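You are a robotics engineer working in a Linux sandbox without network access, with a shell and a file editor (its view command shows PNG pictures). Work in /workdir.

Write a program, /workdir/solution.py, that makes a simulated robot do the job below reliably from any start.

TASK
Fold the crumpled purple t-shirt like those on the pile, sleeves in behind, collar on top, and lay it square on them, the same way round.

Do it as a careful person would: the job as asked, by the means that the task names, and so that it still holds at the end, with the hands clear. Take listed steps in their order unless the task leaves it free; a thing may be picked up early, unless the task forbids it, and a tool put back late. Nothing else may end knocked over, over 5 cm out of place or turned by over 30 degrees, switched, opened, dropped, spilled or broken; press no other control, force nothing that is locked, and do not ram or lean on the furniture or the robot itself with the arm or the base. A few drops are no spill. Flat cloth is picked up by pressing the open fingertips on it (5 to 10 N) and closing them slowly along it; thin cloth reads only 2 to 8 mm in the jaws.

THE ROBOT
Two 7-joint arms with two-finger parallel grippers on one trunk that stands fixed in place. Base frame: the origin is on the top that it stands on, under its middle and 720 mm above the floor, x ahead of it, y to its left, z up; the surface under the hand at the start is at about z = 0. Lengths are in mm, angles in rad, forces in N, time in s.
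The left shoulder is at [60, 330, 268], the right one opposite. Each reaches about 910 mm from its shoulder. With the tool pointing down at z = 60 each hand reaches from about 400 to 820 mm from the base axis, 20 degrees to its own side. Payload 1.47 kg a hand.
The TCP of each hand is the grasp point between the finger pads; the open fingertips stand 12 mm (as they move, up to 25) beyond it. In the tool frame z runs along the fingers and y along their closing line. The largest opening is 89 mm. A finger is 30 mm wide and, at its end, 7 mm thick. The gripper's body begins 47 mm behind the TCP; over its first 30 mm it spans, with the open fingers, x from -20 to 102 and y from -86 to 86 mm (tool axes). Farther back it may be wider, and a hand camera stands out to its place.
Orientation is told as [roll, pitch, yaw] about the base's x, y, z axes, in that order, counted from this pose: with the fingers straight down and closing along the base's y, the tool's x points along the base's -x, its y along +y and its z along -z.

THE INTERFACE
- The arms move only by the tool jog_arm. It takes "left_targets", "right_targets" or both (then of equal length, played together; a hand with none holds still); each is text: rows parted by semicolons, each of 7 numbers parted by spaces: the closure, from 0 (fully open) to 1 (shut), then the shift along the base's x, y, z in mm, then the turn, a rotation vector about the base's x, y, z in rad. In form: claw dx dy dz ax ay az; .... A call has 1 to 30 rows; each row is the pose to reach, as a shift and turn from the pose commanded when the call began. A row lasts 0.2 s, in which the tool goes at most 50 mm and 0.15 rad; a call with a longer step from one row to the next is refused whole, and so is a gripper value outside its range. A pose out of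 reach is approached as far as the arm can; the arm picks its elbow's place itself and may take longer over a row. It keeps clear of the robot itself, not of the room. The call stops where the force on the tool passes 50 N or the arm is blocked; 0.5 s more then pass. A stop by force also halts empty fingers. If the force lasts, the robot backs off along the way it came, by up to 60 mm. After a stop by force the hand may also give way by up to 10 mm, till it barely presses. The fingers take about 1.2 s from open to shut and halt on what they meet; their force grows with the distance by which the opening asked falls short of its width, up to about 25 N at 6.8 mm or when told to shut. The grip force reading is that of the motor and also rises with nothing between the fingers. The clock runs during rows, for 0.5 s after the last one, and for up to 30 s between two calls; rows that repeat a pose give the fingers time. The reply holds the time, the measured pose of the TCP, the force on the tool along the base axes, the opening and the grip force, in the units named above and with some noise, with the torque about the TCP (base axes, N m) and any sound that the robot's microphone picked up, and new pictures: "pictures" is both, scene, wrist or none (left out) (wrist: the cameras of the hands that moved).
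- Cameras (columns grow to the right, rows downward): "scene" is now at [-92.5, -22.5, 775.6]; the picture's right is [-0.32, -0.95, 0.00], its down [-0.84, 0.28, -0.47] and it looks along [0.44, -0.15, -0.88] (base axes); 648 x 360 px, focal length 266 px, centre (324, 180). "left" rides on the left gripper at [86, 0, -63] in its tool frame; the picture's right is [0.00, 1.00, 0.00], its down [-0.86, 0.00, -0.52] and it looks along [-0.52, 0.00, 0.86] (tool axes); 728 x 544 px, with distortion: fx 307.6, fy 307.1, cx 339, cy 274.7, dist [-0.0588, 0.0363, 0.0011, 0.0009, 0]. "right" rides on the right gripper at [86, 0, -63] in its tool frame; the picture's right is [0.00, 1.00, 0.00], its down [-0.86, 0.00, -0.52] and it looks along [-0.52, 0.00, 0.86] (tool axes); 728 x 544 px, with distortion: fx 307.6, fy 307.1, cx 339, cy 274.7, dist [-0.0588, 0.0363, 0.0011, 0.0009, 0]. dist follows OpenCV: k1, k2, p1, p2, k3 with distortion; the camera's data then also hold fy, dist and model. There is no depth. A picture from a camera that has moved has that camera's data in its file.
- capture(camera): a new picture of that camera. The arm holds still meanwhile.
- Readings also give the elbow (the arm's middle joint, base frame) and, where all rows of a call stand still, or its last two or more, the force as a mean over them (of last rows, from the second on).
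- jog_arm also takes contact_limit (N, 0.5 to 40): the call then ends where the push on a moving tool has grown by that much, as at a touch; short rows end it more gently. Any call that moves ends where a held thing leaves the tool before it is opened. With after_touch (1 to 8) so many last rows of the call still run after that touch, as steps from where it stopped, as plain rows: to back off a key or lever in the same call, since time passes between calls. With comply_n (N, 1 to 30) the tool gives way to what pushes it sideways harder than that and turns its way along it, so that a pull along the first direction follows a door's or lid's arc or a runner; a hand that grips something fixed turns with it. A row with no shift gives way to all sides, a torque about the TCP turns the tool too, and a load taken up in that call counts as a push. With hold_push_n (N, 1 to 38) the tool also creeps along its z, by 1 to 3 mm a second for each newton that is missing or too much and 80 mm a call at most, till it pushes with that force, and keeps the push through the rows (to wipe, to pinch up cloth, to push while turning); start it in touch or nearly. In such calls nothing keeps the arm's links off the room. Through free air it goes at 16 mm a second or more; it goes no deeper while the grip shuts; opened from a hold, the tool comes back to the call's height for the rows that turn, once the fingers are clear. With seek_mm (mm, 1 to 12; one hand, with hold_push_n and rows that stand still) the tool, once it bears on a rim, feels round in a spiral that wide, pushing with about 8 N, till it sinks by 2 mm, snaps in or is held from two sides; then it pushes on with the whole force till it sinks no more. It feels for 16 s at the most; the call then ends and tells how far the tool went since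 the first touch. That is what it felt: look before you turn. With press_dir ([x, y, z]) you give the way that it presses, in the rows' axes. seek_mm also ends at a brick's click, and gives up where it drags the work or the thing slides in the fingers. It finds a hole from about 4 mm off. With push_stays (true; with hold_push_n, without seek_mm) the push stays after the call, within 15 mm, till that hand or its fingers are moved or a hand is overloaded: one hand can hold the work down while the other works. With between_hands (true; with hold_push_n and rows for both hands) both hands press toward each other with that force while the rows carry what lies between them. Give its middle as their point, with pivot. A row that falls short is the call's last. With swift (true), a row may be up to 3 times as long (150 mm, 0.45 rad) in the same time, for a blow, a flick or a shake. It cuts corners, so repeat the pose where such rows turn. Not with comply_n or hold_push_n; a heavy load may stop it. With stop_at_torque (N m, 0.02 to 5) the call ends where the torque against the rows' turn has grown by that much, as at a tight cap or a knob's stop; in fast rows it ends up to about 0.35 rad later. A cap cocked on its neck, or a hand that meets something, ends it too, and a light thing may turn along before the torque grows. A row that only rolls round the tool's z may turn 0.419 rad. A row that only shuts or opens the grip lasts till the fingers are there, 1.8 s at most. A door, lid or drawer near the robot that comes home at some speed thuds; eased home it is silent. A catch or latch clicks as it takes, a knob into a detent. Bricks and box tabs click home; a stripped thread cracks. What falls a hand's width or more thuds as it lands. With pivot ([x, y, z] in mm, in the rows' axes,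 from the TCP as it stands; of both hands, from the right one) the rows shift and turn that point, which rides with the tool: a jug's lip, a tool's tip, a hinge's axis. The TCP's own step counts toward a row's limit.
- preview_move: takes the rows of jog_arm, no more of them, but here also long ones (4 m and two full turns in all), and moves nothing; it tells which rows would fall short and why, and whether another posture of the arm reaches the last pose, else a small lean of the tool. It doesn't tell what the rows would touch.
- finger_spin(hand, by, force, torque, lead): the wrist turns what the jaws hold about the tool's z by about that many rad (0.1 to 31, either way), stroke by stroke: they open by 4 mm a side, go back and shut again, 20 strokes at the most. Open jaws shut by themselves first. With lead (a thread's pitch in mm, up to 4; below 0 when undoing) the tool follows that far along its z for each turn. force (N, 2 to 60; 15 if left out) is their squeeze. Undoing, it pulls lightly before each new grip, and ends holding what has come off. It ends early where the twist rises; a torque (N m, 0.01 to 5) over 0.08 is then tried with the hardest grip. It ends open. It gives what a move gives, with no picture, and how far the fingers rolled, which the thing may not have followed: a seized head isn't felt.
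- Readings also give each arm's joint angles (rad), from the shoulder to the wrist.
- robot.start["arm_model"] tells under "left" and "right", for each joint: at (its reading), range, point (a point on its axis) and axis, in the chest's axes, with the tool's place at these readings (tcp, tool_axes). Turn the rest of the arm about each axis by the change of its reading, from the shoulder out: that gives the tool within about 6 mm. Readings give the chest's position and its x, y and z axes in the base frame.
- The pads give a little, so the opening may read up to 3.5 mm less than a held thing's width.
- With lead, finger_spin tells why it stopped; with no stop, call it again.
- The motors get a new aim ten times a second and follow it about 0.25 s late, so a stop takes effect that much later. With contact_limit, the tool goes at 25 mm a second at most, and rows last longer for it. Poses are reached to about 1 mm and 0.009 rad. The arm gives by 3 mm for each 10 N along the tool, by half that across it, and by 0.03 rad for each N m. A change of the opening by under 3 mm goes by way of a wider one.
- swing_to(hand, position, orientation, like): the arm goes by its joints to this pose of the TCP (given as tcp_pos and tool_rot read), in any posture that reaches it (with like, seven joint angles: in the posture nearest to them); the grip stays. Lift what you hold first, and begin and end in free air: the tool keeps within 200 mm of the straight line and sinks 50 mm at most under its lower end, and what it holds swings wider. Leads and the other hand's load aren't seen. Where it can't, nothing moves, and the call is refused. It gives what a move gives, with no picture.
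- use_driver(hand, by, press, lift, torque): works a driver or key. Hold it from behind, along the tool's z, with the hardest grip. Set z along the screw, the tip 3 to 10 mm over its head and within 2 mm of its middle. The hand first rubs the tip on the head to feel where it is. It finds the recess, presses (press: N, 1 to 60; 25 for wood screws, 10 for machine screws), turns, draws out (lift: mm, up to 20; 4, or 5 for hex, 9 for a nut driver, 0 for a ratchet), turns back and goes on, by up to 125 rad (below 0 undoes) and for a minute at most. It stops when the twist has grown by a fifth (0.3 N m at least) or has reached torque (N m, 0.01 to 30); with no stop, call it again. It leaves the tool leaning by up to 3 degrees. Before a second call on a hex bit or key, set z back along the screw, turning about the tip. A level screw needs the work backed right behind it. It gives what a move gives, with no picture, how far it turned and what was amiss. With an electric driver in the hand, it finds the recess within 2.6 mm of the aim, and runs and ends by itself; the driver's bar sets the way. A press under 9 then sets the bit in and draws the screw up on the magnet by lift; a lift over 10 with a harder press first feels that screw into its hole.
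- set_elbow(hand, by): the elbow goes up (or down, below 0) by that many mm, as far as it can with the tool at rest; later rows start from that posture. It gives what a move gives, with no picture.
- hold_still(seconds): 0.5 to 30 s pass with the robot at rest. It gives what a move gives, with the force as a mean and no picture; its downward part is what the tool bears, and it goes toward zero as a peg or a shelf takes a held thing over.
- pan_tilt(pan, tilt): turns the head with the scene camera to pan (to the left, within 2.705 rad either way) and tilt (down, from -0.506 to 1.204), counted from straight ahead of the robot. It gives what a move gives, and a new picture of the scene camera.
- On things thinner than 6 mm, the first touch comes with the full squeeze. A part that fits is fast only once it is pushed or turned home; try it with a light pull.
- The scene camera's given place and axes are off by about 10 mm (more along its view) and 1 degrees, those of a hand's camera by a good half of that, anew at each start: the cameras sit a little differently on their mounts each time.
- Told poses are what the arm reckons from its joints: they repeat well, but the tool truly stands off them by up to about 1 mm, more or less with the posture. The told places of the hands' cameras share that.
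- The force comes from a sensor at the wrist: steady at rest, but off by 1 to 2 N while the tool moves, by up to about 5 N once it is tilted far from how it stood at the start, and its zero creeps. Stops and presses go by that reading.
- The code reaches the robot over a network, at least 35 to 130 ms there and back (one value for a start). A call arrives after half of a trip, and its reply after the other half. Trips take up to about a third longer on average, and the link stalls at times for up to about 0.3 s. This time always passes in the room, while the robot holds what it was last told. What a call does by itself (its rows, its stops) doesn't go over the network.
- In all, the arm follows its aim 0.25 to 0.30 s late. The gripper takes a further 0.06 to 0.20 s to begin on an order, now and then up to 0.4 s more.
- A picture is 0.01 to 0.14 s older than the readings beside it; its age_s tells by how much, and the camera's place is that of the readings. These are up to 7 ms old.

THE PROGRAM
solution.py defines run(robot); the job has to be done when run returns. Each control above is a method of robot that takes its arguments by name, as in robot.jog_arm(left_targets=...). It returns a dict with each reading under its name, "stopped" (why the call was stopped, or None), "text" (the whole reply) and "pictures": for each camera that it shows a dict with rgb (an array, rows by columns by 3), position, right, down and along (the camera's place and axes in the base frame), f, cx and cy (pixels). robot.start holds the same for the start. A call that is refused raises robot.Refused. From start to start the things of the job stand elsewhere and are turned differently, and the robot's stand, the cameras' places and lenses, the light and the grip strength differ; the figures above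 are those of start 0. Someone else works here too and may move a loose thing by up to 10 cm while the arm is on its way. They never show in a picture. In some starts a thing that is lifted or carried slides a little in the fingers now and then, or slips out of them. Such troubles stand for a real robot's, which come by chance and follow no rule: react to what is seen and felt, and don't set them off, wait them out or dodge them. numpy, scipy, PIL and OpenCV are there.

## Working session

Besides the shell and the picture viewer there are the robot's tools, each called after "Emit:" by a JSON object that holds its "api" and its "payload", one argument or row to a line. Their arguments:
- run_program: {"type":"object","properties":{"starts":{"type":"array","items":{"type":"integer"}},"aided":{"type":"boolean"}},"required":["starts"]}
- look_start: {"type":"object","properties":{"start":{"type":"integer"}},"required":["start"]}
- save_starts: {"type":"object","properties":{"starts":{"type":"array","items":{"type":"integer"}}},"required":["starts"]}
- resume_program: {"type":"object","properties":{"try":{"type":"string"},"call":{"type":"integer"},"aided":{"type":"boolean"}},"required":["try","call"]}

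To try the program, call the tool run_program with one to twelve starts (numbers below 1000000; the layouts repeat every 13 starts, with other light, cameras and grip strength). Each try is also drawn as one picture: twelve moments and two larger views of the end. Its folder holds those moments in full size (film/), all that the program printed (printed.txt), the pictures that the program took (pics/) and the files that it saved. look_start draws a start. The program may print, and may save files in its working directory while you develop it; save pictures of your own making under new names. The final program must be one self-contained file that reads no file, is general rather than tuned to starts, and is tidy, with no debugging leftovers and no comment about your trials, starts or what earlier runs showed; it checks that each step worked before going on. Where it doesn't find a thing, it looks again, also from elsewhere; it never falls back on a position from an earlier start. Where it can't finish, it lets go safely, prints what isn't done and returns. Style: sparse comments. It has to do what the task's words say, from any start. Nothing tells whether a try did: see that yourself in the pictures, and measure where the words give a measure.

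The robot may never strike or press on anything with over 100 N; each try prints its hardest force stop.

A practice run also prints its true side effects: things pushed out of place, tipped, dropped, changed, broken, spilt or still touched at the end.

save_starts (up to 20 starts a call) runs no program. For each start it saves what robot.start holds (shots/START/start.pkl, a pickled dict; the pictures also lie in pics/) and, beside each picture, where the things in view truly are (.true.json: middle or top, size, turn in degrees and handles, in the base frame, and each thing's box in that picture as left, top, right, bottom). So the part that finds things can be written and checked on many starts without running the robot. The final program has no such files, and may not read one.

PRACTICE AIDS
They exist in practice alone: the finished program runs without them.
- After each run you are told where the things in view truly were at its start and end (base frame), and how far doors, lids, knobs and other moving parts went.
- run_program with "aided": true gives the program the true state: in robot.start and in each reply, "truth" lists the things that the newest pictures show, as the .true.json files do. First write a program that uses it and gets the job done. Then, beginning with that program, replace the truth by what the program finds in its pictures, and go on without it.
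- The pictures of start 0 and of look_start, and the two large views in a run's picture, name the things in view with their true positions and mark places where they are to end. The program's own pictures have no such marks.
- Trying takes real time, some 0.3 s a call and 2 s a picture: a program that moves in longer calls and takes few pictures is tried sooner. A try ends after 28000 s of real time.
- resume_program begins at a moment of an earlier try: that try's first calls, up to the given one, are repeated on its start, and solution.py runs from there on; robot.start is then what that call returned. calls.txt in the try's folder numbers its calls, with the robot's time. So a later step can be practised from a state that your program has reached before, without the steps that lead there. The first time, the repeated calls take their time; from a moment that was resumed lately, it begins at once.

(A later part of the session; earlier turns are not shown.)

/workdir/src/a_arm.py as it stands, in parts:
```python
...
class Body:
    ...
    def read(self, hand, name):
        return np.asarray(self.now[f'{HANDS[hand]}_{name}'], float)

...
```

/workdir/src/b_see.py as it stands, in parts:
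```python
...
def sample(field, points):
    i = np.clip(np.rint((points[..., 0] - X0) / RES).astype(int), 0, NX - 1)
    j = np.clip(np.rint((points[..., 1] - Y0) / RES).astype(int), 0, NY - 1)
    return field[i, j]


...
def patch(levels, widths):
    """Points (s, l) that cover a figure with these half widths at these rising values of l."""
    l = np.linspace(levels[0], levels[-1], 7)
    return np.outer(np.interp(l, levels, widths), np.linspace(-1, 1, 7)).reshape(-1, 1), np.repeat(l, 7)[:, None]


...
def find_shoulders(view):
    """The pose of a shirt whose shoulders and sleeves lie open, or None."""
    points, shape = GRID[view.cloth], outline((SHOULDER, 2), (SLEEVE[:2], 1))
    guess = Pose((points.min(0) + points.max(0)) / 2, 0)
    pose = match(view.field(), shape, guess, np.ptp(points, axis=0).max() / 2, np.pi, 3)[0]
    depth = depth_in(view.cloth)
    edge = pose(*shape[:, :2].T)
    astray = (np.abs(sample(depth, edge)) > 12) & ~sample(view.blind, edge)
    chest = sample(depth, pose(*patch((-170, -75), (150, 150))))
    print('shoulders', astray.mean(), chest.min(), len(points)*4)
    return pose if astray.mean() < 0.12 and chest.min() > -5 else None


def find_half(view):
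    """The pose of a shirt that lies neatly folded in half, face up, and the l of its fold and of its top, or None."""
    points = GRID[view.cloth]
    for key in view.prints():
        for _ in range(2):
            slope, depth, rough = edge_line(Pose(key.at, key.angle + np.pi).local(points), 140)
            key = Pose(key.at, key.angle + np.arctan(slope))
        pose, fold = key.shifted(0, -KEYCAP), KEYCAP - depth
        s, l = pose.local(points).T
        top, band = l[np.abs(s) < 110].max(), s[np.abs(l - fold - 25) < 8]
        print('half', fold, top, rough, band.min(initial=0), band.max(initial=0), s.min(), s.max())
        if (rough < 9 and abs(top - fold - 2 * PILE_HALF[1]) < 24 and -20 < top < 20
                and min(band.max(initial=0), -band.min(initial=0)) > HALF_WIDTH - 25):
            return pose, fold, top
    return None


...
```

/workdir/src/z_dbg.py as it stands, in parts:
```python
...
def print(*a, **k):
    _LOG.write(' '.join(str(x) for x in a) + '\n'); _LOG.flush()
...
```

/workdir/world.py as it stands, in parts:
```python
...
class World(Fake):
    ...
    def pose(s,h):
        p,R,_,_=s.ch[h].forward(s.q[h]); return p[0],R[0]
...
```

```bash
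cd /workdir && cat src/d_job.py; cat src/z_dbg.py; cat build.sh
```

```text
ROUNDS, CLAW, HOVER = 24, 0.5, 170


def raised(state, mm):
    return state + [0, 0, mm, 0, 0, 0]


class Job:
    def __init__(self, robot):
        self.body = Body(robot)
        self.errors = np.zeros((2, 6))
        self.seen = np.zeros((NX, NY), bool)
        self.pile = self.home = self.expected = None
        self.pushes, self.laid_by, self.spreads = [], [], 0
        self.on_pile = self.muddled = False

    # Looking

    def picture(self, hand):
        pic = self.body.call('capture', camera=HANDS[hand])['pictures'][HANDS[hand]]
        return remounted(pic, self.errors[hand])

    def look(self, points, z, height, avoid=None, hands=BOTH):
        """A picture of these points from above, and the bearing of its camera."""
        hand, state = viewpoint(points, z, height, avoid, hands)
        self.body.travel(state)
        return self.picture(hand), state[hand, 3]

    def map_table(self, pics):
        for pic in pics:
            view = View(pic, 0)
            self.seen |= morph(view.kind == GREEN, cv2.MORPH_OPEN, 6) | view.cloth
        top = pieces(morph(self.seen, cv2.MORPH_CLOSE, 25), 1e5)
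        if not top:
            raise Failed('the table was not seen')
        self.table = hull_mask(GRID[top[0]])
        robot = np.any([norm(GRID - at) < r for at, r in zip((*SHOULDERS[:, :2], 0), (64, 64, 52))], 0)
        self.things = robot | (~top[0] & (depth_in(self.table) > 45))

    def scan(self):
        """Where the head camera sees purple cloth, the largest piece first."""
        self.body.travel(ASIDE)
        pics = [self.body.call('pan_tilt', pan=pan, tilt=1.0)['pictures']['scene'] for pan in (-0.6, 0.6)]
        self.map_table(pics)
        cloth = np.any([View(pic, 25).cloth for pic in pics], 0)
        return [GRID[part] for part in pieces(cloth & self.table, 4000)]

    def survey(self):
        """Calibrates the hand cameras, and finds the table, the pile and the shirt."""
        shots = [(h, self.body.robot.start['pictures'][HANDS[h]]) for h in BOTH]
        parts = self.scan()
        self.body.grip(BOTH, [CLAW])
        shots += [(h, self.picture(h)) for h in BOTH]
        middle = np.mean([part.mean(0) for part in parts[:2]] or [(400, 0)], 0)
        for h in BOTH:
            toward, avoid = middle - SHOULDERS[h, :2], None
            target = SHOULDERS[h, :2] + unit(toward) * np.clip(norm(toward), 380, 540)
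            for height in (500, 400):
                pic, avoid = self.look(target + np.outer([1, -1], unit(toward) * 250), 0, height, avoid, (h,))
                shots.append((h, pic))
        self.errors = mount_errors(shots)
        pics = [remounted(pic, self.errors[h]) for h, pic in shots]
        self.map_table(pics)
        pile, quality = max((find_pile(View(pic, 35)) for pic in pics), key=lambda fit: fit[1])
        self.locate_pile(([box(pile, PILE_HALF)] if quality > 0.5 else []) + parts)
        self.expected = self.off_pile(parts)

    def off_pile(self, parts):
        rests = [part[(np.abs(self.pile.local(part)) > PILE_HALF + 45).any(1)] for part in parts]
        return max(rests, key=len) if any(len(rest) > 500 for rest in rests) else None

    def locate_pile(self, places):
        for points in places:
            avoid = None
            for _ in range(3):
                pic, avoid = self.look(points, PILE_TOP, 330, avoid)
                pose, quality = find_pile(View(pic, 35))
                if quality > 0.5 and norm(pose.at - points.mean(0)) < 50:
                    self.pile = pose
                    return
                if quality > 0.4:
                    points, avoid = box(pose, PILE_HALF), None
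        raise Failed('the pile was not found')

    def find_shirt(self):
        """A view that shows the whole shirt and no other cloth."""
        avoid = None
        for attempt in range(4):
            if self.expected is None:
                self.expected = self.off_pile(self.scan())
            if self.expected is None:
                break
            height = np.clip(0.75 * np.ptp(self.expected, axis=0).max(), 340, 460) + 30 * attempt
            pic, camera = self.look(self.expected, 0, height, avoid)
            top = View(pic, 35)
            if (top.kind == GREEN)[hull_mask(box(self.pile, PILE_HALF - 20))].mean() > 0.06:
                self.locate_pile([box(self.pile, PILE_HALF)])
            view = View(pic, 6)
            unseen = view.blind
            parts = pieces(view.hide(self.pile).cloth & (depth_in(self.table) > -80), 6000)
            self.expected = GRID[parts[0]] if parts else None
            if parts:
                view.cloth = parts[0]
                if attempt >= 2 or (morph(view.cloth, cv2.MORPH_DILATE, 8) & unseen).sum() < 40:
                    return view
                avoid = camera if attempt else None
        self.on_pile = True
        raise Failed('the shirt was not found')

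    # Handling

    def pinch(self, hands, state, view, claw=CLAW):
        above = raised(state, HOVER)
        if len(hands) == 2:
            above[:, :2] += np.outer(SIDES, unit(state[LEFT, :2] - state[RIGHT, :2])) * 35
        self.body.travel(above)
        bare = View(self.picture(hands[0]), view.z).kind == GREEN
        if (bare & (depth_in(view.cloth) > 16)).sum() * RES ** 2 > 2500:
            raise Failed('the shirt has moved')
        self.body.glide(hands, [raised(state, 85), raised(state, 35), raised(state, 5)], claw, step=45)
        self.body.grip(hands, [*np.linspace(claw, 1, 4)[1:], 1], hold_push_n=6)
        if min(self.body.read(h, 'finger_gap') for h in hands) < 1.2:
            raise Failed('a pinch came up empty')

    def release(self, hands):
        self.body.grip(hands, [0.65])
        state = self.body.state()
        above = raised(state, 60)
        above[:, 2] = np.maximum(above[:, 2], HOVER)
        self.body.glide(hands, [raised(state, 50), above], step=45)

    def room(self, things=False):
        return Room(self.table, self.things | things, self.pile)

    def plan_trail(self, hand, end, z, middle, cameras):
        room, bends = self.room(), (0, -110, 110)

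        def lying(place, bend):
            ends = [bent(place, 0, l, bend) for l in (0, -430, -520)]
            return (room.cost(np.array(ends), bent(place, *TRAIL, bend)) + np.abs(bend) / 300
                    + (awkward(ends[0], ends[1]) + awkward(ends[0], ends[2])) / 2)

        def ground(place):
            return norm(place.at - end) / 3000 + room.drop_risk(middle, place(0, -570))

        def strain(place, camera, penalty, bend):
            keys = trail_keys(hand, end, z, middle, place, camera, bend)
            return lying(place, bend) + penalty + effort((hand,), keys, room.relief, z < 75)

        cost, place, (camera, _, bend) = search(ground, strain, np.array([(*c, b) for c in cameras for b in bends]),
                                                lambda place: np.min([lying(place, b) for b in bends], 0))
        return cost, hand, trail_keys(hand, end, z, middle, place, camera, bend), bent(place, *TRAIL, bend)[:, 0]

    def lay_trail(self, hand, keys, footprint):
        self.expected, self.laid_by, self.spreads = footprint, [], 0
        self.body.glide((hand,), keys[:-4], step=40, rest=3)
        self.on_pile = False
        self.body.glide((hand,), keys[-4:])
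        self.release((hand,))

    def trail(self, view, ends=None, z=0):
        """Lets the shirt hang out from one hand."""
        points, plans = GRID[view.cloth], []
        middle = points.mean(0).astype(float)
        ends = ends or sorted(loose_ends(points), key=self.was_held)
        for rank, end in enumerate(ends[:4]):
            turns = np.arange(8) * np.pi / 4
            cameras = np.stack([bearing(end - middle) + turns, 0.4 * np.abs(np.cos(turns))], 1)
            for h in BOTH:
                if norm(end - SHOULDERS[h, :2]) < 830:
                    cost, *plan = self.plan_trail(h, end, z, middle, cameras)
                    plans.append((cost + 0.5 * rank, *plan))
            if plans and min(plan[0] for plan in plans) < 1.5 + 0.5 * rank:
                break
        if not plans:
            raise Failed('the shirt is out of reach')
        _, hand, keys, place = min(plans, key=lambda plan: plan[0])
        self.pinch((hand,), keys[0], view)
        self.lay_trail(hand, keys[1:], place)
        return True

    def was_held(self, end):
        return any(norm(end - other) < 60 for other in self.laid_by)

    def pull(self):
        along = unit(self.body.read(LEFT, 'tcp_pos') - self.body.read(RIGHT, 'tcp_pos'))
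        return (self.body.read(RIGHT, 'wrist_force') - self.body.read(LEFT, 'wrist_force')) @ along / 2

    def plan_spread(self, ends, middle, widest, shirt):
        room = self.room()
        sheet = patch((-230, -135, 0), (185, 228, widest / 2))
        cases = [[(221 * k, -132), (5 * k, -304)] for k in (1, -1)]

        def ground(place):
            return (room.cost(place(*SPREAD), place(*sheet)) + norm(place(0, -200) - middle) / 3000
                    + room.drop_risk(middle, place(0, -365)) + room.drop_risk(place(-200, -365), place(200, -365)))

        def rough(place):
            return (awkward(place(widest / 2, 0), place(-widest / 2, 0))
                    + sum(awkward(place(*a), place(*b)) for a, b in cases) / 2)

        def strain(place, way, *cameras):
            share = 0.5
            if shirt:
                first_is_sleeve = shirt.local(ends[0])[1] > shirt.local(ends[1])[1]
                share = ((way > 0) == first_is_sleeve) != (place.s[..., 1] < 0)
            after = [np.minimum(shoulder_pinch(place, spots, room), 3) for spots in cases]
            keys = spread_keys(ends, middle, widest, 0, place, way, *cameras)
            return effort(BOTH, keys, room.relief) + share * after[0] + (1 - share) * after[1]

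        cost, place, choice = search(ground, strain, TURNS, rough)
        return cost, place, choice, room.relief(place(*sheet)[-14:]).max()

    def spread(self, view, shirt):
        """Lifts the shirt by two far ends, draws it taut and lays it down."""
        points = GRID[view.cloth]
        middle = points.mean(0).astype(float)
        chords = [ends for ends in itertools.combinations(loose_ends(points), 2)
                  if norm(ends[0] - ends[1]) > 350 and (shirt or not all(map(self.was_held, ends)))]
        if self.spreads >= 3:
            return False
        for ends in sorted(chords, key=lambda e: 30 * awkward(*e) - norm(e[0] - e[1]))[:2]:
            span = 0.97 * norm(ends[0] - ends[1])
            widest = max(span, min(span + 130, 545))
            cost, place, choice, landing = self.plan_spread(ends, middle, widest, shirt)
            if cost < 6:
                break
        else:
            return False
        keys = spread_keys(ends, middle, span, landing, place, *choice)
        self.pinch(BOTH, keys[0], view)
        self.expected, self.spreads = place(*patch((-350, 0), (150, 280)))[:, 0], self.spreads + 1
        self.body.glide(BOTH, keys[1:4], step=38, rest=4)
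        slack = self.pull()
        while span < widest - 5 and self.pull() < slack + 0.7:
            span = min(span + 20, widest)
            keys = spread_keys(ends, middle, span, landing, place, *choice)
            self.body.glide(BOTH, keys[3:4], rest=2)
        self.body.glide(BOTH, keys[4:])
        self.release(BOTH)
        self.laid_by, self.muddled = keys[-1][:, :2], False
        return True

    def dock(self, things=False):
        """The pushes that bring the pile within reach, where it then stands, and what it sweeps on its way."""
        pushes, stop, swept = plan_dock(self.pile, self.table, self.things | things), self.pile, False
        for axis, distance in pushes:
            start, stop = stop, stop.shifted(*np.eye(2)[axis] * distance)
            swept = swept | hull_mask(np.vstack([box(start, PILE_HALF + 10), box(stop, PILE_HALF + 10)]))
        return pushes, stop, swept

    def fold_half(self, view, shirt):
        yellow = (view.kind == YELLOW) & (norm(GRID - shirt(0, KEYCAP)) < 60)
        face = 1 if yellow.sum() * RES ** 2 > 500 else -1
        _, pile, swept = self.dock()
        room, target, middle = self.room(swept), pile.shifted(0, PILE_HALF[1]), shirt(0, -230)
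        onto = effort(BOTH, side_keys(target, -240, 0, target, *SIDE_GRIPS.T)[3:], pinch=False)
        side_grips = SIDE_GRIPS[np.argsort(onto)[:3]]
        choices = np.array([(*a, *b) for a in GRIPS for b in side_grips])

        def ground(place):
            return (room.cost(place(*HALVED), place(*SLEEVES)) + norm(place(0, -120) - middle) / 3000
                    + room.drop_risk(middle, place(0, -55)))

        def strain(place, *choice):
            return (effort(BOTH, half_keys(shirt, face, place, *choice[:3]), room.relief)
                    + effort(BOTH, side_keys(place, -240, 0, target, *choice[3:])[:4]))

        cost, place, choice = search(ground, strain, choices, lambda p: awkward(p(138, -170), p(-138, -170)))
        if cost > 5:
            return False
        keys = half_keys(shirt, face, place, *choice[:3])
        self.pinch(BOTH, keys[0], view)
        self.expected, self.laid_by, self.spreads = place(*patch((-250, 0), (260, 260)))[:, 0], [], 0
        self.body.glide(BOTH, keys[1:4], step=36, rest=3)
        pics = self.body.glide(BOTH, keys[4:7], step=30, pictures='wrist')['pictures']
        views = [View(remounted(pics[HANDS[h]], self.errors[h]), 3).hide(self.pile) for h in BOTH]
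        near = hull_mask(box(place, (200, 130)))
        hems = [edge_line(place.local(GRID[v.cloth & near]), 130) for v in views]
        hems = [(slope, hem) for slope, hem, rough in hems if rough < 12 and abs(hem - HEM_TARGET) < 80]
        print('hems', hems)
        if hems:
            slope, hem = np.mean(hems, 0)
            place = Pose(place(0, hem - HEM_TARGET), place.angle + np.clip(slope, -0.1, 0.1))
        self.body.glide(BOTH, half_keys(shirt, face, place, *choice[:3])[7:], step=30)
        self.release(BOTH)
        self.muddled = True
        return True

    def push(self, axis, distance):
        hand = min(BOTH, key=lambda h: push_cost(h, self.pile, axis, distance))
        start, stop = push_keys(hand, self.pile, axis, distance)
        self.body.travel(raised(start, HOVER))
        self.body.grip((hand,), [0])
        self.body.glide((hand,), [raised(start, 60), start], step=45)
        self.body.glide((hand,), [stop], step=16)
        back = stop + 20 * join(heading(stop[:, 3]), [0, 0, 0, 0])
        self.body.glide((hand,), [back, raised(back, HOVER)], step=45)
        self.pile = self.pile.shifted(*np.eye(2)[axis] * distance)
        self.locate_pile([box(self.pile, PILE_HALF)])

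    def fold_sides(self, view):
        found = find_half(view)
        if found is None:
            return False
        self.muddled = False
        self.locate_pile([box(self.pile, PILE_HALF)])
        for axis, distance in self.dock(view.cloth)[0]:
            self.home = self.home or self.pile
            self.pushes.append(axis)
            self.push(axis, distance)
        return self.stack(view, *found, 0)

    def stack(self, view, shirt, fold, top, z):
        room, target = self.room(), self.pile.shifted(0, -(fold + top) / 2)
        costs = effort(BOTH, side_keys(shirt, fold, z, target, *SIDE_GRIPS.T), room.relief)
        print('side', costs)
        if costs.min() > 5:
            self.muddled = True
            return False
        keys = side_keys(shirt, fold, z, target, *SIDE_GRIPS[costs.argmin()])
        self.pinch(BOTH, keys[0], view, 0.4)
        self.body.glide(BOTH, keys[1:4], step=34, rest=3)
        self.on_pile, self.expected, self.length = True, None, (fold, top)
        self.body.glide(BOTH, keys[4:], step=28)
        self.release(BOTH)
        return True

    def inspect(self):
        """Whether the shirt lies square on the pile; if not, it is laid again or taken off."""
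        view = View(self.look(box(self.pile, PILE_HALF), PILE_TOP, 330)[0], 50)
        view.cloth = max(pieces(view.cloth, 6000), key=lambda part: sample(part, box(self.pile, PILE_HALF / 2)).sum())
        local = self.pile.local(GRID[view.cloth])
        print('inspect', local.min(0), local.max(0), [(self.pile.local(k.at), wrap(k.angle - self.pile.angle)) for k in view.prints()])
        return True

    def return_pile(self):
        for axis in self.pushes[::-1] * 2:
            distance = self.pile.local(self.home.at)[axis]
            if abs(distance) > 22:
                self.push(axis, distance - 6 * np.sign(distance))
        if self.home and norm(self.pile.at - self.home.at) > 45:
            raise Failed('the pile is not back in its place')
        self.pushes, self.home = [], None

    def recover(self):
        """Lays down whatever still hangs from a hand, and lifts the hands clear."""
        body, state = self.body, self.body.state()
        holding = [h for h in BOTH if body.claws[h] > 0.9 and body.read(h, 'finger_gap') > 1.5 and state[h, 2] > 100]
        if holding:
            hand = max(holding, key=lambda h: body.read(h, 'finger_gap'))
            try:
                if body.claws[1 - hand] > 0.9:
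                    self.release((1 - hand,))
                body.travel(np.where(column(np.equal(BOTH, hand)), body.state(), ASIDE), detour=False)
                at, z, camera = state[hand, :2], *state[hand, 2:4]
                _, _, keys, place = self.plan_trail(hand, at, z, at, np.array([[camera, 0]]))
                return self.lay_trail(hand, keys[2:], place)
            except Failed as trouble:
                print(trouble)
        state = body.state()
        busy = tuple(h for h in BOTH if body.claws[h] > 0.9 or state[h, 2] < 120)
        if busy:
            self.release(busy)

    def work(self):
        self.survey()
        for _ in range(ROUNDS):
            try:
                if self.on_pile:
                    if self.inspect():
                        return self.return_pile()
                else:
                    view = self.find_shirt()
                    if not self.fold_sides(view):
                        shirt = None if self.muddled else find_shoulders(view)
                        (shirt and self.fold_half(view, shirt)) or self.spread(view, shirt) or self.trail(view)
            except Failed as trouble:
                print(trouble)
                self.recover()
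        raise Failed('the shirt is not folded')


def run(robot):
    job = Job(robot)
    try:
        job.work()
    except Failed as trouble:
        print(f'Not done: {trouble}')
    job.body.travel(ASIDE)


import os as _os, re as _re, time as _time, traceback as _tb
_LOG = open('log.txt', 'w')
np.set_printoptions(precision=2, suppress=True, linewidth=200)
def print(*a, **k):
    _LOG.write(' '.join(str(x) for x in a) + '\n'); _LOG.flush()
class _Spy:
    def __init__(s, r): s.r, s.start, s.Refused, s.n, s.truth = r, r.start, r.Refused, 0, r.start.get('truth')
    def __getattr__(s, name):
        def f(**k):
            t = _time.time()
            try: l = getattr(s.r, name)(**k)
            except s.Refused as e:
                print('   !! refused', name, e, {a: np.round(b, 2).tolist() for a, b in k.items() if isinstance(b, list)}); raise
            s.n += 1
            if 'left_tcp_pos' in l:
                print(f"#{s.n} {name} real {_time.time()-t:.0f} t={l['time']}", *[f"{h[0].upper()} {l[h+'_tcp_pos']} g{l[h+'_finger_gap']} F{l[h+'_wrist_force']} q3={l[h+'_joint angles'][2]:.2f} q7={l[h+'_joint angles'][6]:.2f}" for h in HANDS], l.get('stopped') or '')
            extra = [x for x in l['text'].split('\n') if x and not _re.match(r'(time|(left|right)_(tcp|tool|wrist|ft|finger|grip|joint|elbow|mean)|chest|head pan|stopped in|(left|right) joints allow)', x)]
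            if extra: print('   >>', ' | '.join(extra)[:400])
            if l.get('truth'):
                s.truth = l['truth']
                if l.get('pictures'):
                    for t in l['truth']:
                        if t['name'] == 'purple t-shirt': print('   truth', {a: t[a] for a in ('own_corners', 'neck', 'lies_open', 'top_z', 'corners')})
                        elif t['name'].startswith('folded'): print('   truth pile', t['centre'], t['yaw'])
            return l
        return f
_run = run
def run(robot):
    global SPY
    SPY = _Spy(robot)
    try: _run(SPY)
    except Exception: print(_tb.format_exc())
    print('cpu', _time.process_time())
def _logged(name, show):
    f = globals()[name]
    def g(*a, **k):
        r = f(*a, **k); print(name, show(r, a)); return r
    globals()[name] = g
_logged('search', lambda r, a: f'{r[0]:.2f} ground {float(a[0](Pose(r[1].at[None], np.array([r[1].angle])))[0]):.2f} {r[1].at.round()} {np.degrees(r[1].angle):.0f} {r[2]}')
_logged('mount_errors', lambda r, a: r * [57, 57, 57, 1, 1, 1])
def _why(hands, keys, relief):
    out = []
    for i, k in enumerate(keys):
        k = k.reshape(2, 6); arms = [Arm(h, k[h]) for h in BOTH]
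        t = {'clash': clash(*arms)}
        for h in hands:
            a = arms[h]; t['strain%d' % h] = a.strain; t['lean%d' % h] = (k[h, 2] < 75) * excess(norm(a.extra_lean), 0.1, 0.75)
            if relief: t['relief%d' % h] = excess((a.balls[9:12, 2] - RADII[9:12] - relief(a.balls[9:12])).min(), 18, -2) + excess(k[h, 2] - relief(k[h]), -10, -35)
            if i == 0: t['tilt%d' % h] = excess(abs(a.axes[2, 1]), 0.03, 0.3)
        out += [f'{i}:{n}={float(v):.1f}' + (f'(q7 {arms[int(n[-1])].joints[6]:.1f})' if n[:2] == 'st' else '') for n, v in t.items() if v > 0.5]
    return ' '.join(out)
_search, _effort = search, effort
def search(ground, strain, choices, rough):
    global effort
    r = _search(ground, strain, choices, rough)
    if r[0] > 2:
        effort = lambda hands, keys, relief=None, pinch=True: (len(keys) > 1 and print('why', _why(hands, keys, relief)), _effort(hands, keys, relief, pinch))[1]
        strain(r[1], *r[2]); effort = _effort
    return r
cat src/a_arm.py src/b_see.py src/c_plan.py src/d_job.py ${1-src/z_dbg.py} > solution.py; python -m pyflakes solution.py 2>/dev/null; python -c "import ast;ast.parse(open(\"solution.py\").read())"
```

```bash
cd /workdir && python - <<'E'
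import re
p='src/b_see.py'; s=open(p).read()
old=s[s.index("    edge = pose(*shape[:, :2].T)\n"):s.index("def find_half")]
new='''    edge, chest = pose(*shape[:, :2].T), pose(*patch((-170, -75), (150, 150)))
    astray = np.abs(sample(depth, edge))[~sample(view.blind, edge)] > 12
    bare = sample(depth, chest)[~sample(view.blind, chest)] < -5
    print('shoulders', len(astray) / len(edge), astray.sum() / len(edge), bare.sum(), len(points)*4)
    return pose if len(astray) > 0.7 * len(edge) and astray.mean() < 0.1 and not bare.any() else None


'''
s=s.replace(old,new); open(p,'w').write(s)
E
sh build.sh; cat wall.sh; time sh wall.sh "3 0" "10 5"; tail -5 /tmp/d/start3/log.txt /tmp/d/start10/log.txt
```

```text
sh build.sh; (python world.py a.png ${1-0 1 2 3 4 5} > /tmp/o1 2>&1 &  python world.py b.png ${2-7 8 9 10 11 12} > /tmp/o2 2>&1; wait); cat /tmp/o1 /tmp/o2 | sed 's/\[[^]]*\] -\?[0-9]* \[[^]]*\]//g; s/search/S/g; s/ground/g/g; s/np.float[0-9]*//g'
python -c "
import cv2,numpy as np
cv2.imwrite('v/c.png',np.vstack([cv2.imread('v/a.png'),cv2.imread('v/b.png')]))"
3 real 13 sim 234 S 3.10 g 0.21  | why 0:strain0=1.6(q7 2.6) 1:strain0=0.8(q7 2.6) | S 1.32 g 0.21  | S 8.14 g 1.39  | why 0:strain1=5.4(q7 2.1) 1:strain1=5.4(q7 2.1) 2:strain1=5.8(q7 2.2) | S 3.26 g 1.40  | why 1:strain1=0.5(q7 1.7) 2:strain1=1.5(q7 1.8) | S 5.28 g 3.28  | why 0:strain1=0.6(q7 0.0) 9:lean0=1.0 | why | S 2.05 g 1.37  | why | S 3.70 g 1.67  | why 3:clash=1.3 4:clash=1.0 6:clash=0.9 7:strain0=0.8(q7 2.8) | why
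0 real 10 sim 172 S 0.41 g 0.10  | S 0.25 g 0.09  | S 0.59 g 0.13  | S 0.49 g 0.08 
10 real 9 sim 196 S 1.30 g 0.05  | S 1.11 g 0.05  | S 5.38 g 1.43  | why 0:strain0=2.9(q7 2.1) 1:strain0=2.6(q7 2.2) 2:strain0=2.4(q7 2.2) | S 4.77 g 1.64  | why 0:strain0=0.7(q7 2.1) 5:clash=0.6 6:clash=1.1 9:strain0=0.8(q7 2.5) | why 1:clash=0.7
5 real 12 sim 178 S 1.80 g 0.03  | S 0.54 g 0.05  | S 0.63 g 0.05  | S 2.24 g 0.02  | why 9:strain1=1.4(q7 0.9) | why 1:clash=0.7
real	0m25.595s
user	0m38.332s
sys	0m2.375s
tail: option used in invalid context -- 5
```

Emit:
{"api": "run_program", "payload": {
  "starts": [0,1,2,3,4,5,7,8,9,10,11,12],
  "aided": true
}}

```text
start 0: the program ran to its end; ended at 137 s after 59 calls; force stops 0; side effects: none; picture: runs/015_start0/film.png
truly, at the start (base frame, mm): purple t-shirt middle [333.0, -56.0, 24.0], its own corners (two of the hem, then the upper outer ends) [[333.0, 13.0, 1.0], [332.0, -13.0, 2.0], [282.0, -81.0, 1.0], [453.0, 0.0, 1.0]], the middle of its top edge [374.0, -110.0, 2.0], 20% lying open; folded purple t-shirt middle [349.0, 256.0, 31.0], turned -179.0 degrees; folded purple t-shirt middle [352.0, 258.0, 10.0], turned 179.0 degrees
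truly, at the end (base frame, mm): purple t-shirt middle [207.0, -122.0, 7.0], its own corners (two of the hem, then the upper outer ends) [[404.0, 61.0, 2.0], [427.0, -271.0, 12.0], [178.0, -373.0, 3.0], [84.0, 119.0, 11.0]], the middle of its top edge [233.0, -101.0, 14.0], 70% lying open; folded purple t-shirt middle [349.0, 256.0, 31.0], turned -179.0 degrees; folded purple t-shirt middle [352.0, 258.0, 10.0], turned 179.0 degrees

start 1: the program ran to its end; ended at 609 s after 260 calls; force stops 0; side effects: merch tee is still touched; picture: runs/015_start1/film.png
truly, at the start (base frame, mm): purple t-shirt middle [394.0, -85.0, 24.0], its own corners (two of the hem, then the upper outer ends) [[364.0, -22.0, 1.0], [374.0, -46.0, 2.0], [359.0, -129.0, 1.0], [477.0, 18.0, 1.0]], the middle of its top edge [454.0, -115.0, 2.0], 20% lying open; folded purple t-shirt middle [449.0, 256.0, 31.0], turned -179.0 degrees; folded purple t-shirt middle [452.0, 259.0, 10.0], turned 179.0 degrees
truly, at the end (base frame, mm): purple t-shirt middle [227.0, -180.0, 10.0], its own corners (two of the hem, then the upper outer ends) [[236.0, 112.0, 6.0], [369.0, -99.0, 5.0], [177.0, -400.0, 3.0], [408.0, -155.0, 6.0]], the middle of its top edge [199.0, -345.0, 2.0], 48% lying open; folded purple t-shirt middle [455.0, 267.0, 31.0], turned 175.0 degrees; folded purple t-shirt middle [451.0, 289.0, 10.0], turned 176.0 degrees

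start 2: the program ran to its end; ended at 1152 s after 451 calls; force stops 0; side effects: none; picture: runs/015_start2/film.png
truly, at the start (base frame, mm): purple t-shirt middle [458.0, 153.0, 24.0], its own corners (two of the hem, then the upper outer ends) [[424.0, 213.0, 1.0], [436.0, 191.0, 2.0], [426.0, 107.0, 1.0], [534.0, 262.0, 1.0]], the middle of its top edge [520.0, 127.0, 2.0], 21% lying open; folded purple t-shirt middle [278.0, 427.0, 31.0], turned -134.0 degrees; folded purple t-shirt middle [279.0, 432.0, 10.0], turned -136.0 degrees
truly, at the end (base frame, mm): purple t-shirt middle [348.0, 44.0, 6.0], its own corners (two of the hem, then the upper outer ends) [[123.0, -146.0, 3.0], [373.0, -142.0, 2.0], [523.0, 191.0, 6.0], [443.0, -80.0, 6.0]], the middle of its top edge [459.0, 196.0, 17.0], 59% lying open; folded purple t-shirt middle [278.0, 427.0, 31.0], turned -134.0 degrees; folded purple t-shirt middle [279.0, 432.0, 10.0], turned -136.0 degrees

start 3: the program ran to its end; ended at 1086 s after 465 calls; force stops 0; side effects: none; picture: runs/015_start3/film.png
truly, at the start (base frame, mm): purple t-shirt middle [162.0, -144.0, 24.0], its own corners (two of the hem, then the upper outer ends) [[209.0, -94.0, 1.0], [191.0, -112.0, 2.0], [108.0, -128.0, 1.0], [287.0, -185.0, 1.0]], the middle of its top edge [155.0, -211.0, 2.0], 21% lying open; folded purple t-shirt middle [427.0, 75.0, 31.0], turned 136.0 degrees; folded purple t-shirt middle [432.0, 75.0, 10.0], turned 134.0 degrees
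truly, at the end (base frame, mm): purple t-shirt middle [384.0, 124.0, 31.0], its own corners (two of the hem, then the upper outer ends) [[207.0, 60.0, 2.0], [243.0, 317.0, 2.0], [307.0, 192.0, 1.0], [498.0, -48.0, 4.0]], the middle of its top edge [469.0, 9.0, 46.0], 52% lying open

start 4: the program ran to its end; ended at 463 s after 230 calls; force stops 0; side effects: none; picture: runs/015_start4/film.png
truly, at the start (base frame, mm): purple t-shirt middle [455.0, -39.0, 24.0], its own corners (two of the hem, then the upper outer ends) [[462.0, 30.0, 1.0], [459.0, 4.0, 2.0], [402.0, -58.0, 1.0], [580.0, 5.0, 1.0]], the middle of its top edge [490.0, -96.0, 2.0], 20% lying open; folded purple t-shirt middle [549.0, 256.0, 31.0], turned -179.0 degrees; folded purple t-shirt middle [552.0, 259.0, 10.0], turned 179.0 degrees
truly, at the end (base frame, mm): purple t-shirt middle [504.0, 257.0, 45.0], its own corners (two of the hem, then the upper outer ends) [[562.0, 136.0, 43.0], [462.0, 157.0, 44.0], [514.0, 246.0, 51.0], [517.0, 249.0, 49.0]], the middle of its top edge [486.0, 133.0, 55.0], 30% lying open; folded purple t-shirt middle [549.0, 256.0, 31.0], turned -179.0 degrees; folded purple t-shirt middle [552.0, 259.0, 10.0], turned 179.0 degrees

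start 5: the program ran to its end; ended at 1122 s after 481 calls; force stops 0; side effects: none; picture: runs/015_start5/film.png
truly, at the start (base frame, mm): purple t-shirt middle [198.0, -144.0, 24.0], its own corners (two of the hem, then the upper outer ends) [[266.0, -131.0, 1.0], [240.0, -135.0, 2.0], [164.0, -99.0, 1.0], [276.0, -250.0, 1.0]], the middle of its top edge [153.0, -194.0, 2.0], 21% lying open; folded purple t-shirt middle [505.0, -249.0, 31.0], turned 91.0 degrees; folded purple t-shirt middle [508.0, -253.0, 10.0], turned 89.0 degrees
truly, at the end (base frame, mm): purple t-shirt middle [572.0, 339.0, 10.0], its own corners (two of the hem, then the upper outer ends) [[428.0, 103.0, 16.0], [592.0, 260.0, 35.0], [595.0, 632.0, 7.0], [634.0, 127.0, 8.0]], the middle of its top edge [528.0, 383.0, 17.0], 39% lying open; folded purple t-shirt middle [505.0, -249.0, 31.0], turned 91.0 degrees; folded purple t-shirt middle [508.0, -253.0, 10.0], turned 89.0 degrees

start 7: the program ran to its end; ended at 731 s after 356 calls; force stops 0; side effects: none; picture: runs/015_start7/film.png
truly, at the start (base frame, mm): purple t-shirt middle [484.0, 322.0, 24.0], its own corners (two of the hem, then the upper outer ends) [[421.0, 351.0, 1.0], [444.0, 339.0, 2.0], [485.0, 265.0, 1.0], [483.0, 454.0, 1.0]], the middle of its top edge [550.0, 337.0, 2.0], 21% lying open; folded purple t-shirt middle [278.0, 569.0, 31.0], turned -134.0 degrees
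truly, at the end (base frame, mm): purple t-shirt middle [445.0, 259.0, 8.0], its own corners (two of the hem, then the upper outer ends) [[636.0, 373.0, 12.0], [589.0, 111.0, 2.0], [260.0, 230.0, 1.0], [621.0, 242.0, 10.0]], the middle of its top edge [365.0, 137.0, 2.0], 53% lying open; folded purple t-shirt middle [278.0, 569.0, 31.0], turned -134.0 degrees; folded purple t-shirt middle [279.0, 573.0, 10.0], turned -136.0 degrees

start 8: the program ran to its end; ended at 739 s after 332 calls; force stops 1, the hardest at 82 N; side effects: merch tee is still touched; picture: runs/015_start8/film.png
truly, at the start (base frame, mm): purple t-shirt middle [308.0, -290.0, 24.0], its own corners (two of the hem, then the upper outer ends) [[345.0, -232.0, 1.0], [330.0, -253.0, 2.0], [252.0, -284.0, 1.0], [439.0, -306.0, 1.0]], the middle of its top edge [314.0, -357.0, 2.0], 20% lying open; folded purple t-shirt middle [569.0, -66.0, 31.0], turned 136.0 degrees; folded purple t-shirt middle [573.0, -67.0, 10.0], turned 134.0 degrees
truly, at the end (base frame, mm): purple t-shirt middle [103.0, -238.0, 42.0], its own corners (two of the hem, then the upper outer ends) [[61.0, -263.0, 2.0], [2.0, -213.0, 2.0], [115.0, -261.0, 1.0], [71.0, -217.0, 99.0]], the middle of its top edge [200.0, -309.0, 3.0], 13% lying open

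start 9: the program ran to its end; ended at 1060 s after 445 calls; force stops 0; side effects: none; picture: runs/015_start9/film.png
truly, at the start (base frame, mm): purple t-shirt middle [494.0, 196.0, 24.0], its own corners (two of the hem, then the upper outer ends) [[428.0, 216.0, 1.0], [452.0, 207.0, 2.0], [504.0, 140.0, 1.0], [474.0, 327.0, 1.0]], the middle of its top edge [557.0, 220.0, 2.0], 21% lying open; folded purple t-shirt middle [349.0, 498.0, 31.0], turned -134.0 degrees; folded purple t-shirt middle [349.0, 503.0, 10.0], turned -136.0 degrees
truly, at the end (base frame, mm): purple t-shirt middle [350.0, -14.0, 8.0], its own corners (two of the hem, then the upper outer ends) [[211.0, 126.0, 9.0], [287.0, 104.0, 22.0], [410.0, -250.0, 21.0], [469.0, 174.0, 11.0]], the middle of its top edge [488.0, -96.0, 2.0], 64% lying open; folded purple t-shirt middle [349.0, 498.0, 31.0], turned -134.0 degrees; folded purple t-shirt middle [349.0, 503.0, 10.0], turned -136.0 degrees

start 10: the program ran to its end; ended at 956 s after 403 calls; force stops 0; side effects: none; picture: runs/015_start10/film.png
truly, at the start (base frame, mm): purple t-shirt middle [144.0, -153.0, 24.0], its own corners (two of the hem, then the upper outer ends) [[201.0, -115.0, 1.0], [180.0, -128.0, 2.0], [95.0, -126.0, 1.0], [258.0, -221.0, 1.0]], the middle of its top edge [123.0, -218.0, 2.0], 21% lying open; folded purple t-shirt middle [427.0, 5.0, 31.0], turned 136.0 degrees; folded purple t-shirt middle [432.0, 4.0, 10.0], turned 134.0 degrees
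truly, at the end (base frame, mm): purple t-shirt middle [233.0, 70.0, 16.0], its own corners (two of the hem, then the upper outer ends) [[256.0, 282.0, 6.0], [274.0, 201.0, 6.0], [301.0, -25.0, 1.0], [179.0, 2.0, 15.0]], the middle of its top edge [216.0, -69.0, 13.0], 40% lying open

start 11: the program ran to its end; ended at 37 s after 21 calls; force stops 0; side effects: none; picture: runs/015_start11/film.png
truly, at the start (base frame, mm): purple t-shirt middle [425.0, 311.0, 24.0], its own corners (two of the hem, then the upper outer ends) [[370.0, 353.0, 1.0], [390.0, 337.0, 2.0], [414.0, 256.0, 1.0], [452.0, 441.0, 1.0]], the middle of its top edge [492.0, 312.0, 2.0], 21% lying open; folded purple t-shirt middle [278.0, 569.0, 31.0], turned -134.0 degrees; folded purple t-shirt middle [279.0, 573.0, 10.0], turned -136.0 degrees
truly, at the end (base frame, mm): purple t-shirt middle [425.0, 311.0, 24.0], its own corners (two of the hem, then the upper outer ends) [[370.0, 353.0, 1.0], [390.0, 337.0, 2.0], [414.0, 256.0, 1.0], [452.0, 441.0, 1.0]], the middle of its top edge [492.0, 312.0, 2.0], 21% lying open; folded purple t-shirt middle [278.0, 569.0, 31.0], turned -134.0 degrees; folded purple t-shirt middle [279.0, 573.0, 10.0], turned -136.0 degrees

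start 12: the program ran to its end; ended at 300 s after 133 calls; force stops 0; side effects: none; picture: runs/015_start12/film.png
truly, at the start (base frame, mm): purple t-shirt middle [249.0, -276.0, 24.0], its own corners (two of the hem, then the upper outer ends) [[307.0, -238.0, 1.0], [285.0, -251.0, 2.0], [200.0, -247.0, 1.0], [362.0, -344.0, 1.0]], the middle of its top edge [227.0, -339.0, 2.0], 21% lying open; folded purple t-shirt middle [555.0, -299.0, 31.0], turned 91.0 degrees; folded purple t-shirt middle [558.0, -303.0, 10.0], turned 89.0 degrees
truly, at the end (base frame, mm): purple t-shirt middle [574.0, -336.0, 46.0], its own corners (two of the hem, then the upper outer ends) [[482.0, -395.0, 2.0], [501.0, -346.0, 43.0], [544.0, -341.0, 42.0], [566.0, -336.0, 52.0]], the middle of its top edge [491.0, -348.0, 53.0], 26% lying open; folded purple t-shirt middle [564.0, -293.0, 31.0], turned 90.0 degrees; folded purple t-shirt middle [566.0, -290.0, 10.0], turned 88.0 degrees
```

```bash
cd /workdir; for k in 0 11 4 12; do echo "=== $k"; grep -v '^#\|truth' runs/015_start$k/log.txt | cut -c1-220 | head -70; done
```

```text
=== 0
   >> taken
   >> taken
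   >> taken
   >> taken
   >> taken
   >> taken
mount_errors [[ -0.14   0.27   0.29  -2.1    3.92  -5.7 ]
 [  0.41  -0.11  -0.04  -1.56  -2.29 -13.52]]
   >> taken
   >> taken
shoulders 0.9074074074074074 0.5740740740740741 9 36512
search 0.65 ground 0.11 [ 442. -340.] -56 [5.21 0.   0.  ]
search 0.19 ground 0.09 [194. 125.] 119 [5.21 0.   0.  ]
   >> taken
   >> taken
shoulders 1.0 0.3888888888888889 2 71476
search 0.76 ground 0.09 [ 110. -133.] 187 [ 1.   -1.57 -1.57]
   >> taken
   >> right hand out of reach, approached as far as the arm can: row 1 (row 1: the arm would meet the robot's body; short by 23.0 mm and 0.0 rad)
a move fell short
   >> right hand out of reach, approached as far as the arm can: row 1 (row 1: the arm would meet the robot's body; short by 25.0 mm and 0.0 rad)
Not done: a move fell short
cpu 9.538646156
=== 11
   >> taken
   >> taken
   >> taken
   >> taken
   >> taken
   !! refused swing_to it found no way there; nothing moved {'position': [-37.18, 129.95, 293.72], 'orientation': [0.0, 0.86, -2.97], 'like': [2.16, 0.15, 0.0, 1.82, -0.77, 1.59, 2.14]}
Not done: swing_to was refused: it found no way there; nothing moved
cpu 1.043494798
=== 4
   >> taken
   >> taken
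   >> taken
   >> taken
   >> taken
   >> taken
mount_errors [[ 0.06  0.06 -0.77 -1.17  1.65 -8.38]
 [-0.39 -0.06 -0.16 -3.66 -2.34 -6.67]]
   >> taken
   >> taken
shoulders 0.7592592592592593 0.37037037037037035 17 38016
search 0.23 ground 0.10 [ 315. -165.] -91 [5.11 0.   0.  ]
search 0.18 ground 0.08 [ 652. -214.] -34 [5.11 0.   0.  ]
   >> taken
   >> taken
shoulders 1.0 0.35185185185185186 7 72380
search 0.34 ground 0.08 [ 272. -149.] -161 [-1.   -1.57 -1.57]
   >> taken
   >> taken
shoulders 1.0 0.07407407407407407 0 116784
search 0.63 ground 0.06 [ 437. -348.] -103 [-1.    3.14  3.14  1.   -1.    0.    0.  ]
   >> taken
hems [(np.float64(0.11991250682278179), np.float64(-34.43691324420373))]
   >> taken
half -216.60113548706366 22.401704477306733 3.639200588906334 -214.40057391198314 173.59599945577128 -225.96903622623057 233.0531021450277
search 0.30 ground 0.07 [ 248. -135.] -164 [-1.   -1.57 -1.57]
   >> taken
   >> taken
half -465.74553385952305 -114.68173803795382 1.4971181951993344 -177.76208676465055 174.4438934499366 -250.42039324618486 267.85777826027436
shoulders 1.0 0.46296296296296297 6 133380
search 0.45 ground 0.07 [ 264. -145.] -162 [ 1.   -1.57 -1.57]
   >> taken
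   >> taken
shoulders 1.0 0.05555555555555555 0 123516
search 0.09 ground 0.03 [ 489. -165.] -12 [ 1.    0.    0.    1.   -1.    3.14  3.14]
   !! refused swing_to it found no way there; nothing moved {'position': [542.44, -50.3, 195.0], 'orientation': [0.0, -0.01, 2.57], 'like': [0.67, 0.53, 0.0, 1.41, 0.0, 1.21, 0.1]}
swing_to was refused: it found no way there; nothing moved
   >> taken
   >> taken
shoulders 1.0 0.09259259259259259 0 122944
search 0.09 ground 0.03 [ 486. -186.] -19 [ 1.    0.    0.    1.   -1.    3.14  3.14]
   !! refused swing_to it found no way there; nothing moved {'position': [544.62, -53.87, 195.0], 'orientation': [0.0, -0.01, 2.56], 'like': [0.67, 0.54, 0.0, 1.39, 0.0, 1.22, 0.09]}
swing_to was refused: it found no way there; nothing moved
   >> taken
   >> taken
shoulders 1.0 0.09259259259259259 0 122840
search 0.10 ground 0.03 [ 494. -151.] -9 [ 1.    0.    0.    1.   -1.    3.14  3.14]
   !! refused swing_to it found no way there; nothing moved {'position': [545.62, -53.87, 195.0], 'orientation': [0.0, -0.01, 2.56], 'like': [0.67, 0.55, 0.0, 1.38, 0.0, 1.22, 0.09]}
swing_to was refused: it found no way there; nothing moved
   >> taken
shoulders 1.0 0.05555555555555555 0 123168
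search 0.09 ground 0.03 [ 489. -165.] -12 [ 1.    0.    0.    1.   -1.    3.14  3.14]
   !! refused swing_to it found no way there; nothing moved {'position': [542.44, -50.3, 195.0], 'orientation': [0.0, -0.01, 2.57], 'like': [0.67, 0.53, 0.0, 1.41, 0.0, 1.21, 0.1]}
swing_to was refused: it found no way there; nothing moved
   >> taken
   >> taken
shoulders 1.0 0.09259259259259259 0 123332
search 0.09 ground 0.03 [ 484. -187.] -20 [ 1.    0.    0.    1.   -1.    3.14  3.14]
   !! refused swing_to it found no way there; nothing moved {'position': [546.62, -53.87, 195.0], 'orientation': [0.0, -0.01, 2.56], 'like': [0.67, 0.55, 0.0, 1.38, 0.0, 1.22, 0.08]}
swing_to was refused: it found no way there; nothing moved
   >> taken
   >> taken
shoulders 1.0 0.05555555555555555 0 122996
search 0.09 ground 0.03 [ 489. -165.] -12 [ 1.    0.    0.    1.   -1.    3.14  3.14]
   !! refused swing_to it found no way there; nothing moved {'position': [542.44, -50.3, 195.0], 'orientation': [0.0, -0.01, 2.57], 'like': [0.67, 0.53, 0.0, 1.41, 0.0, 1.21, 0.1]}
swing_to was refused: it found no way there; nothing moved
   >> taken
   >> taken
shoulders 1.0 0.09259259259259259 0 122516
search 0.09 ground 0.03 [ 486. -186.] -19 [ 1.    0.    0.    1.   -1.    3.14  3.14]
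=== 12
   >> taken
   >> taken
   >> taken
   >> taken
   >> taken
   >> taken
mount_errors [[ -0.23   0.36  -0.37   1.27   0.52   0.1 ]
 [ -0.42   0.61   0.23   1.65   0.12 -12.85]]
   >> taken
   >> taken
shoulders 0.8148148148148148 0.42592592592592593 19 36176
search 0.51 ground 0.00 [ 348. -327.] -88 [1.07 0.   0.  ]
search 0.57 ground 0.00 [ 357. -334.] -81 [4.22 0.   0.  ]
   >> taken
   >> taken
shoulders 0.8333333333333334 0.3333333333333333 1 80596
search 0.60 ground 0.05 [293. 165.] 145 [-1.   -1.57 -1.57]
   >> taken
   >> taken
   >> taken
   >> taken
shoulders 0.8703703703703703 0.037037037037037035 0 117912
dock (np.float32(0.67592764), [(0, np.float64(120.0))])
search 0.62 ground 0.06 [442. 377.] 103 [-1.    0.    0.   -1.    1.    3.14  3.14]
   >> taken
hems [(np.float64(-0.06753986738134068), np.float64(-39.84704313250656))]
   >> taken
half -223.7826977530095 7.653639580901899 1.8530745578717642 -163.28562282277957 185.76150030981637 -210.17363297761398 215.26991873069616
   >> taken
dock (np.float32(0.64394855), [(0, np.float64(120.0))])
   >> taken
side [11.08 11.55  1.08 12.16 11.56 16.06 10.25 10.61  0.44 14.55 12.97 26.51]
   >> taken
   >> taken
inspect [-138.77 -136.26] [ 99.55 108.7 ] [(array([-47.27, -32.31]), np.float64(0.07622156460553065))]
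   >> taken
   >> taken
   >> taken
the pile was not found
   >> taken
inspect [-138.29 -139.82] [100.84 106.59] [(array([-50.57, -40.12]), np.float64(0.0873993428495492))]
cpu 16.175498925
```

```bash
cd /workdir && for k in 0 1 2 3 4 5 7 8 9 10 11 12; do echo "=== $k"; grep -v '^#\|truth\|^search\|^why\|^shoulders\|^half\|^mount\|^ \[\|^dock\|^side\|^hems' runs/015_start$k/log.txt | cut -c1-140 | sed 's/[-0-9.]\+/N/g' | sort | uniq -c | sort -rn | head -12; done
```

```text
=== 0
     11    >> taken
      2    >> right hand out of reach, approached as far as the arm can: row N (row N: the arm would meet the robot's body; short by N mm and N
      1 cpu N
      1 a move fell short
      1 Not done: a move fell short
=== 1
     39    >> taken
      7    >> right hand out of reach, approached as far as the arm can: row N (row N: the arm would meet the robot's body; short by N mm and N
      3 a move fell short
      1 cpu N
      1 a pinch came up empty
      1 Not done: a move fell short
=== 2
     63    >> taken
      1 cpu N
      1 a move fell short
      1 Not done: the shirt is not folded
      1    >> right hand out of reach, approached as far as the arm can: row N (row N: the arm would meet the robot's body; short by N mm and N
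=== 3
     59    >> taken
      3 a move fell short
      3    >> left hand out of reach, approached as far as the arm can: row N (row N: the arm would meet the robot's body; short by N mm and N
      1 cpu N
      1 Not done: the shirt is not folded
=== 4
     36    >> taken
      7 swing_to was refused: it found no way there; nothing moved
      4    !! refused swing_to it found no way there; nothing moved {'position': [N, N, N], 'orientation': [N, N, N], 'like':
      3    !! refused swing_to it found no way there; nothing moved {'position': [N, N, N], 'orientation': [N, N, N], 'like': 
      1 inspect [N N] [N N] [(array([ N, N]), npNfloatN(N))]
      1 cpu N
=== 5
     70    >> taken
      1 cpu N
      1 Not done: the shirt is not folded
=== 7
     78    >> taken
     18 swing_to was refused: it found no way there; nothing moved
     15    !! refused swing_to it found no way there; nothing moved {'position': [N, N, N], 'orientation': [N, N, N], 'like': [
      3    !! refused swing_to it found no way there; nothing moved {'position': [N, N, N], 'orientation': [N, N, N], 'like': [N
      1 cpu N
      1 Not done: the shirt is not folded
=== 8
    193    >> stops so far: N
     50    >> taken
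      9 a pinch came up empty
      4 a move fell short
      3    >> stops so far: N, the hardest at N N
      2    >> right hand out of reach, approached as far as the arm can: row N (row N: the arm would meet the robot's body; short by N mm and N
      1 swing_to was refused: it found no way there; nothing moved
      1 jog_arm was refused: row N steps farther than a row can; nothing moved
      1 cpu N
      1 a move was stopped: stopped in row N (left hand): the arm was blocked (arm near the robot's body); the commanded pose is now the measured on
      1 Not done: a move was stopped: stopped in row N (right hand): the force on the tool passed its limit at N N (the readings are from after the
      1    >> right hand out of reach, approached as far as the arm can: row N (row N: the arm would meet the robot's body; short by N mm and N 
=== 9
     61    >> taken
      1 cpu N
      1 Not done: the shirt is not folded
=== 10
     58    >> taken
      5 a pinch came up empty
      1 cpu N
      1 a move was stopped: stopped in row N (left hand): the held thing left the tool; the commanded pose is now the measured one
      1 Not done: the shirt is not folded
=== 11
      5    >> taken
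      1 cpu N
      1 Not done: swing_to was refused: it found no way there; nothing moved
      1    !! refused swing_to it found no way there; nothing moved {'position': [N, N, N], 'orientation': [N, N, N], 'like'
=== 12
     24    >> taken
      1 the pile was not found
      1 inspect [N N] [N N] [(array([N, N]), npNfloatN(N))]
      1 inspect [N N] [ N N ] [(array([N, N]), npNfloatN(N))]
      1 cpu N
```

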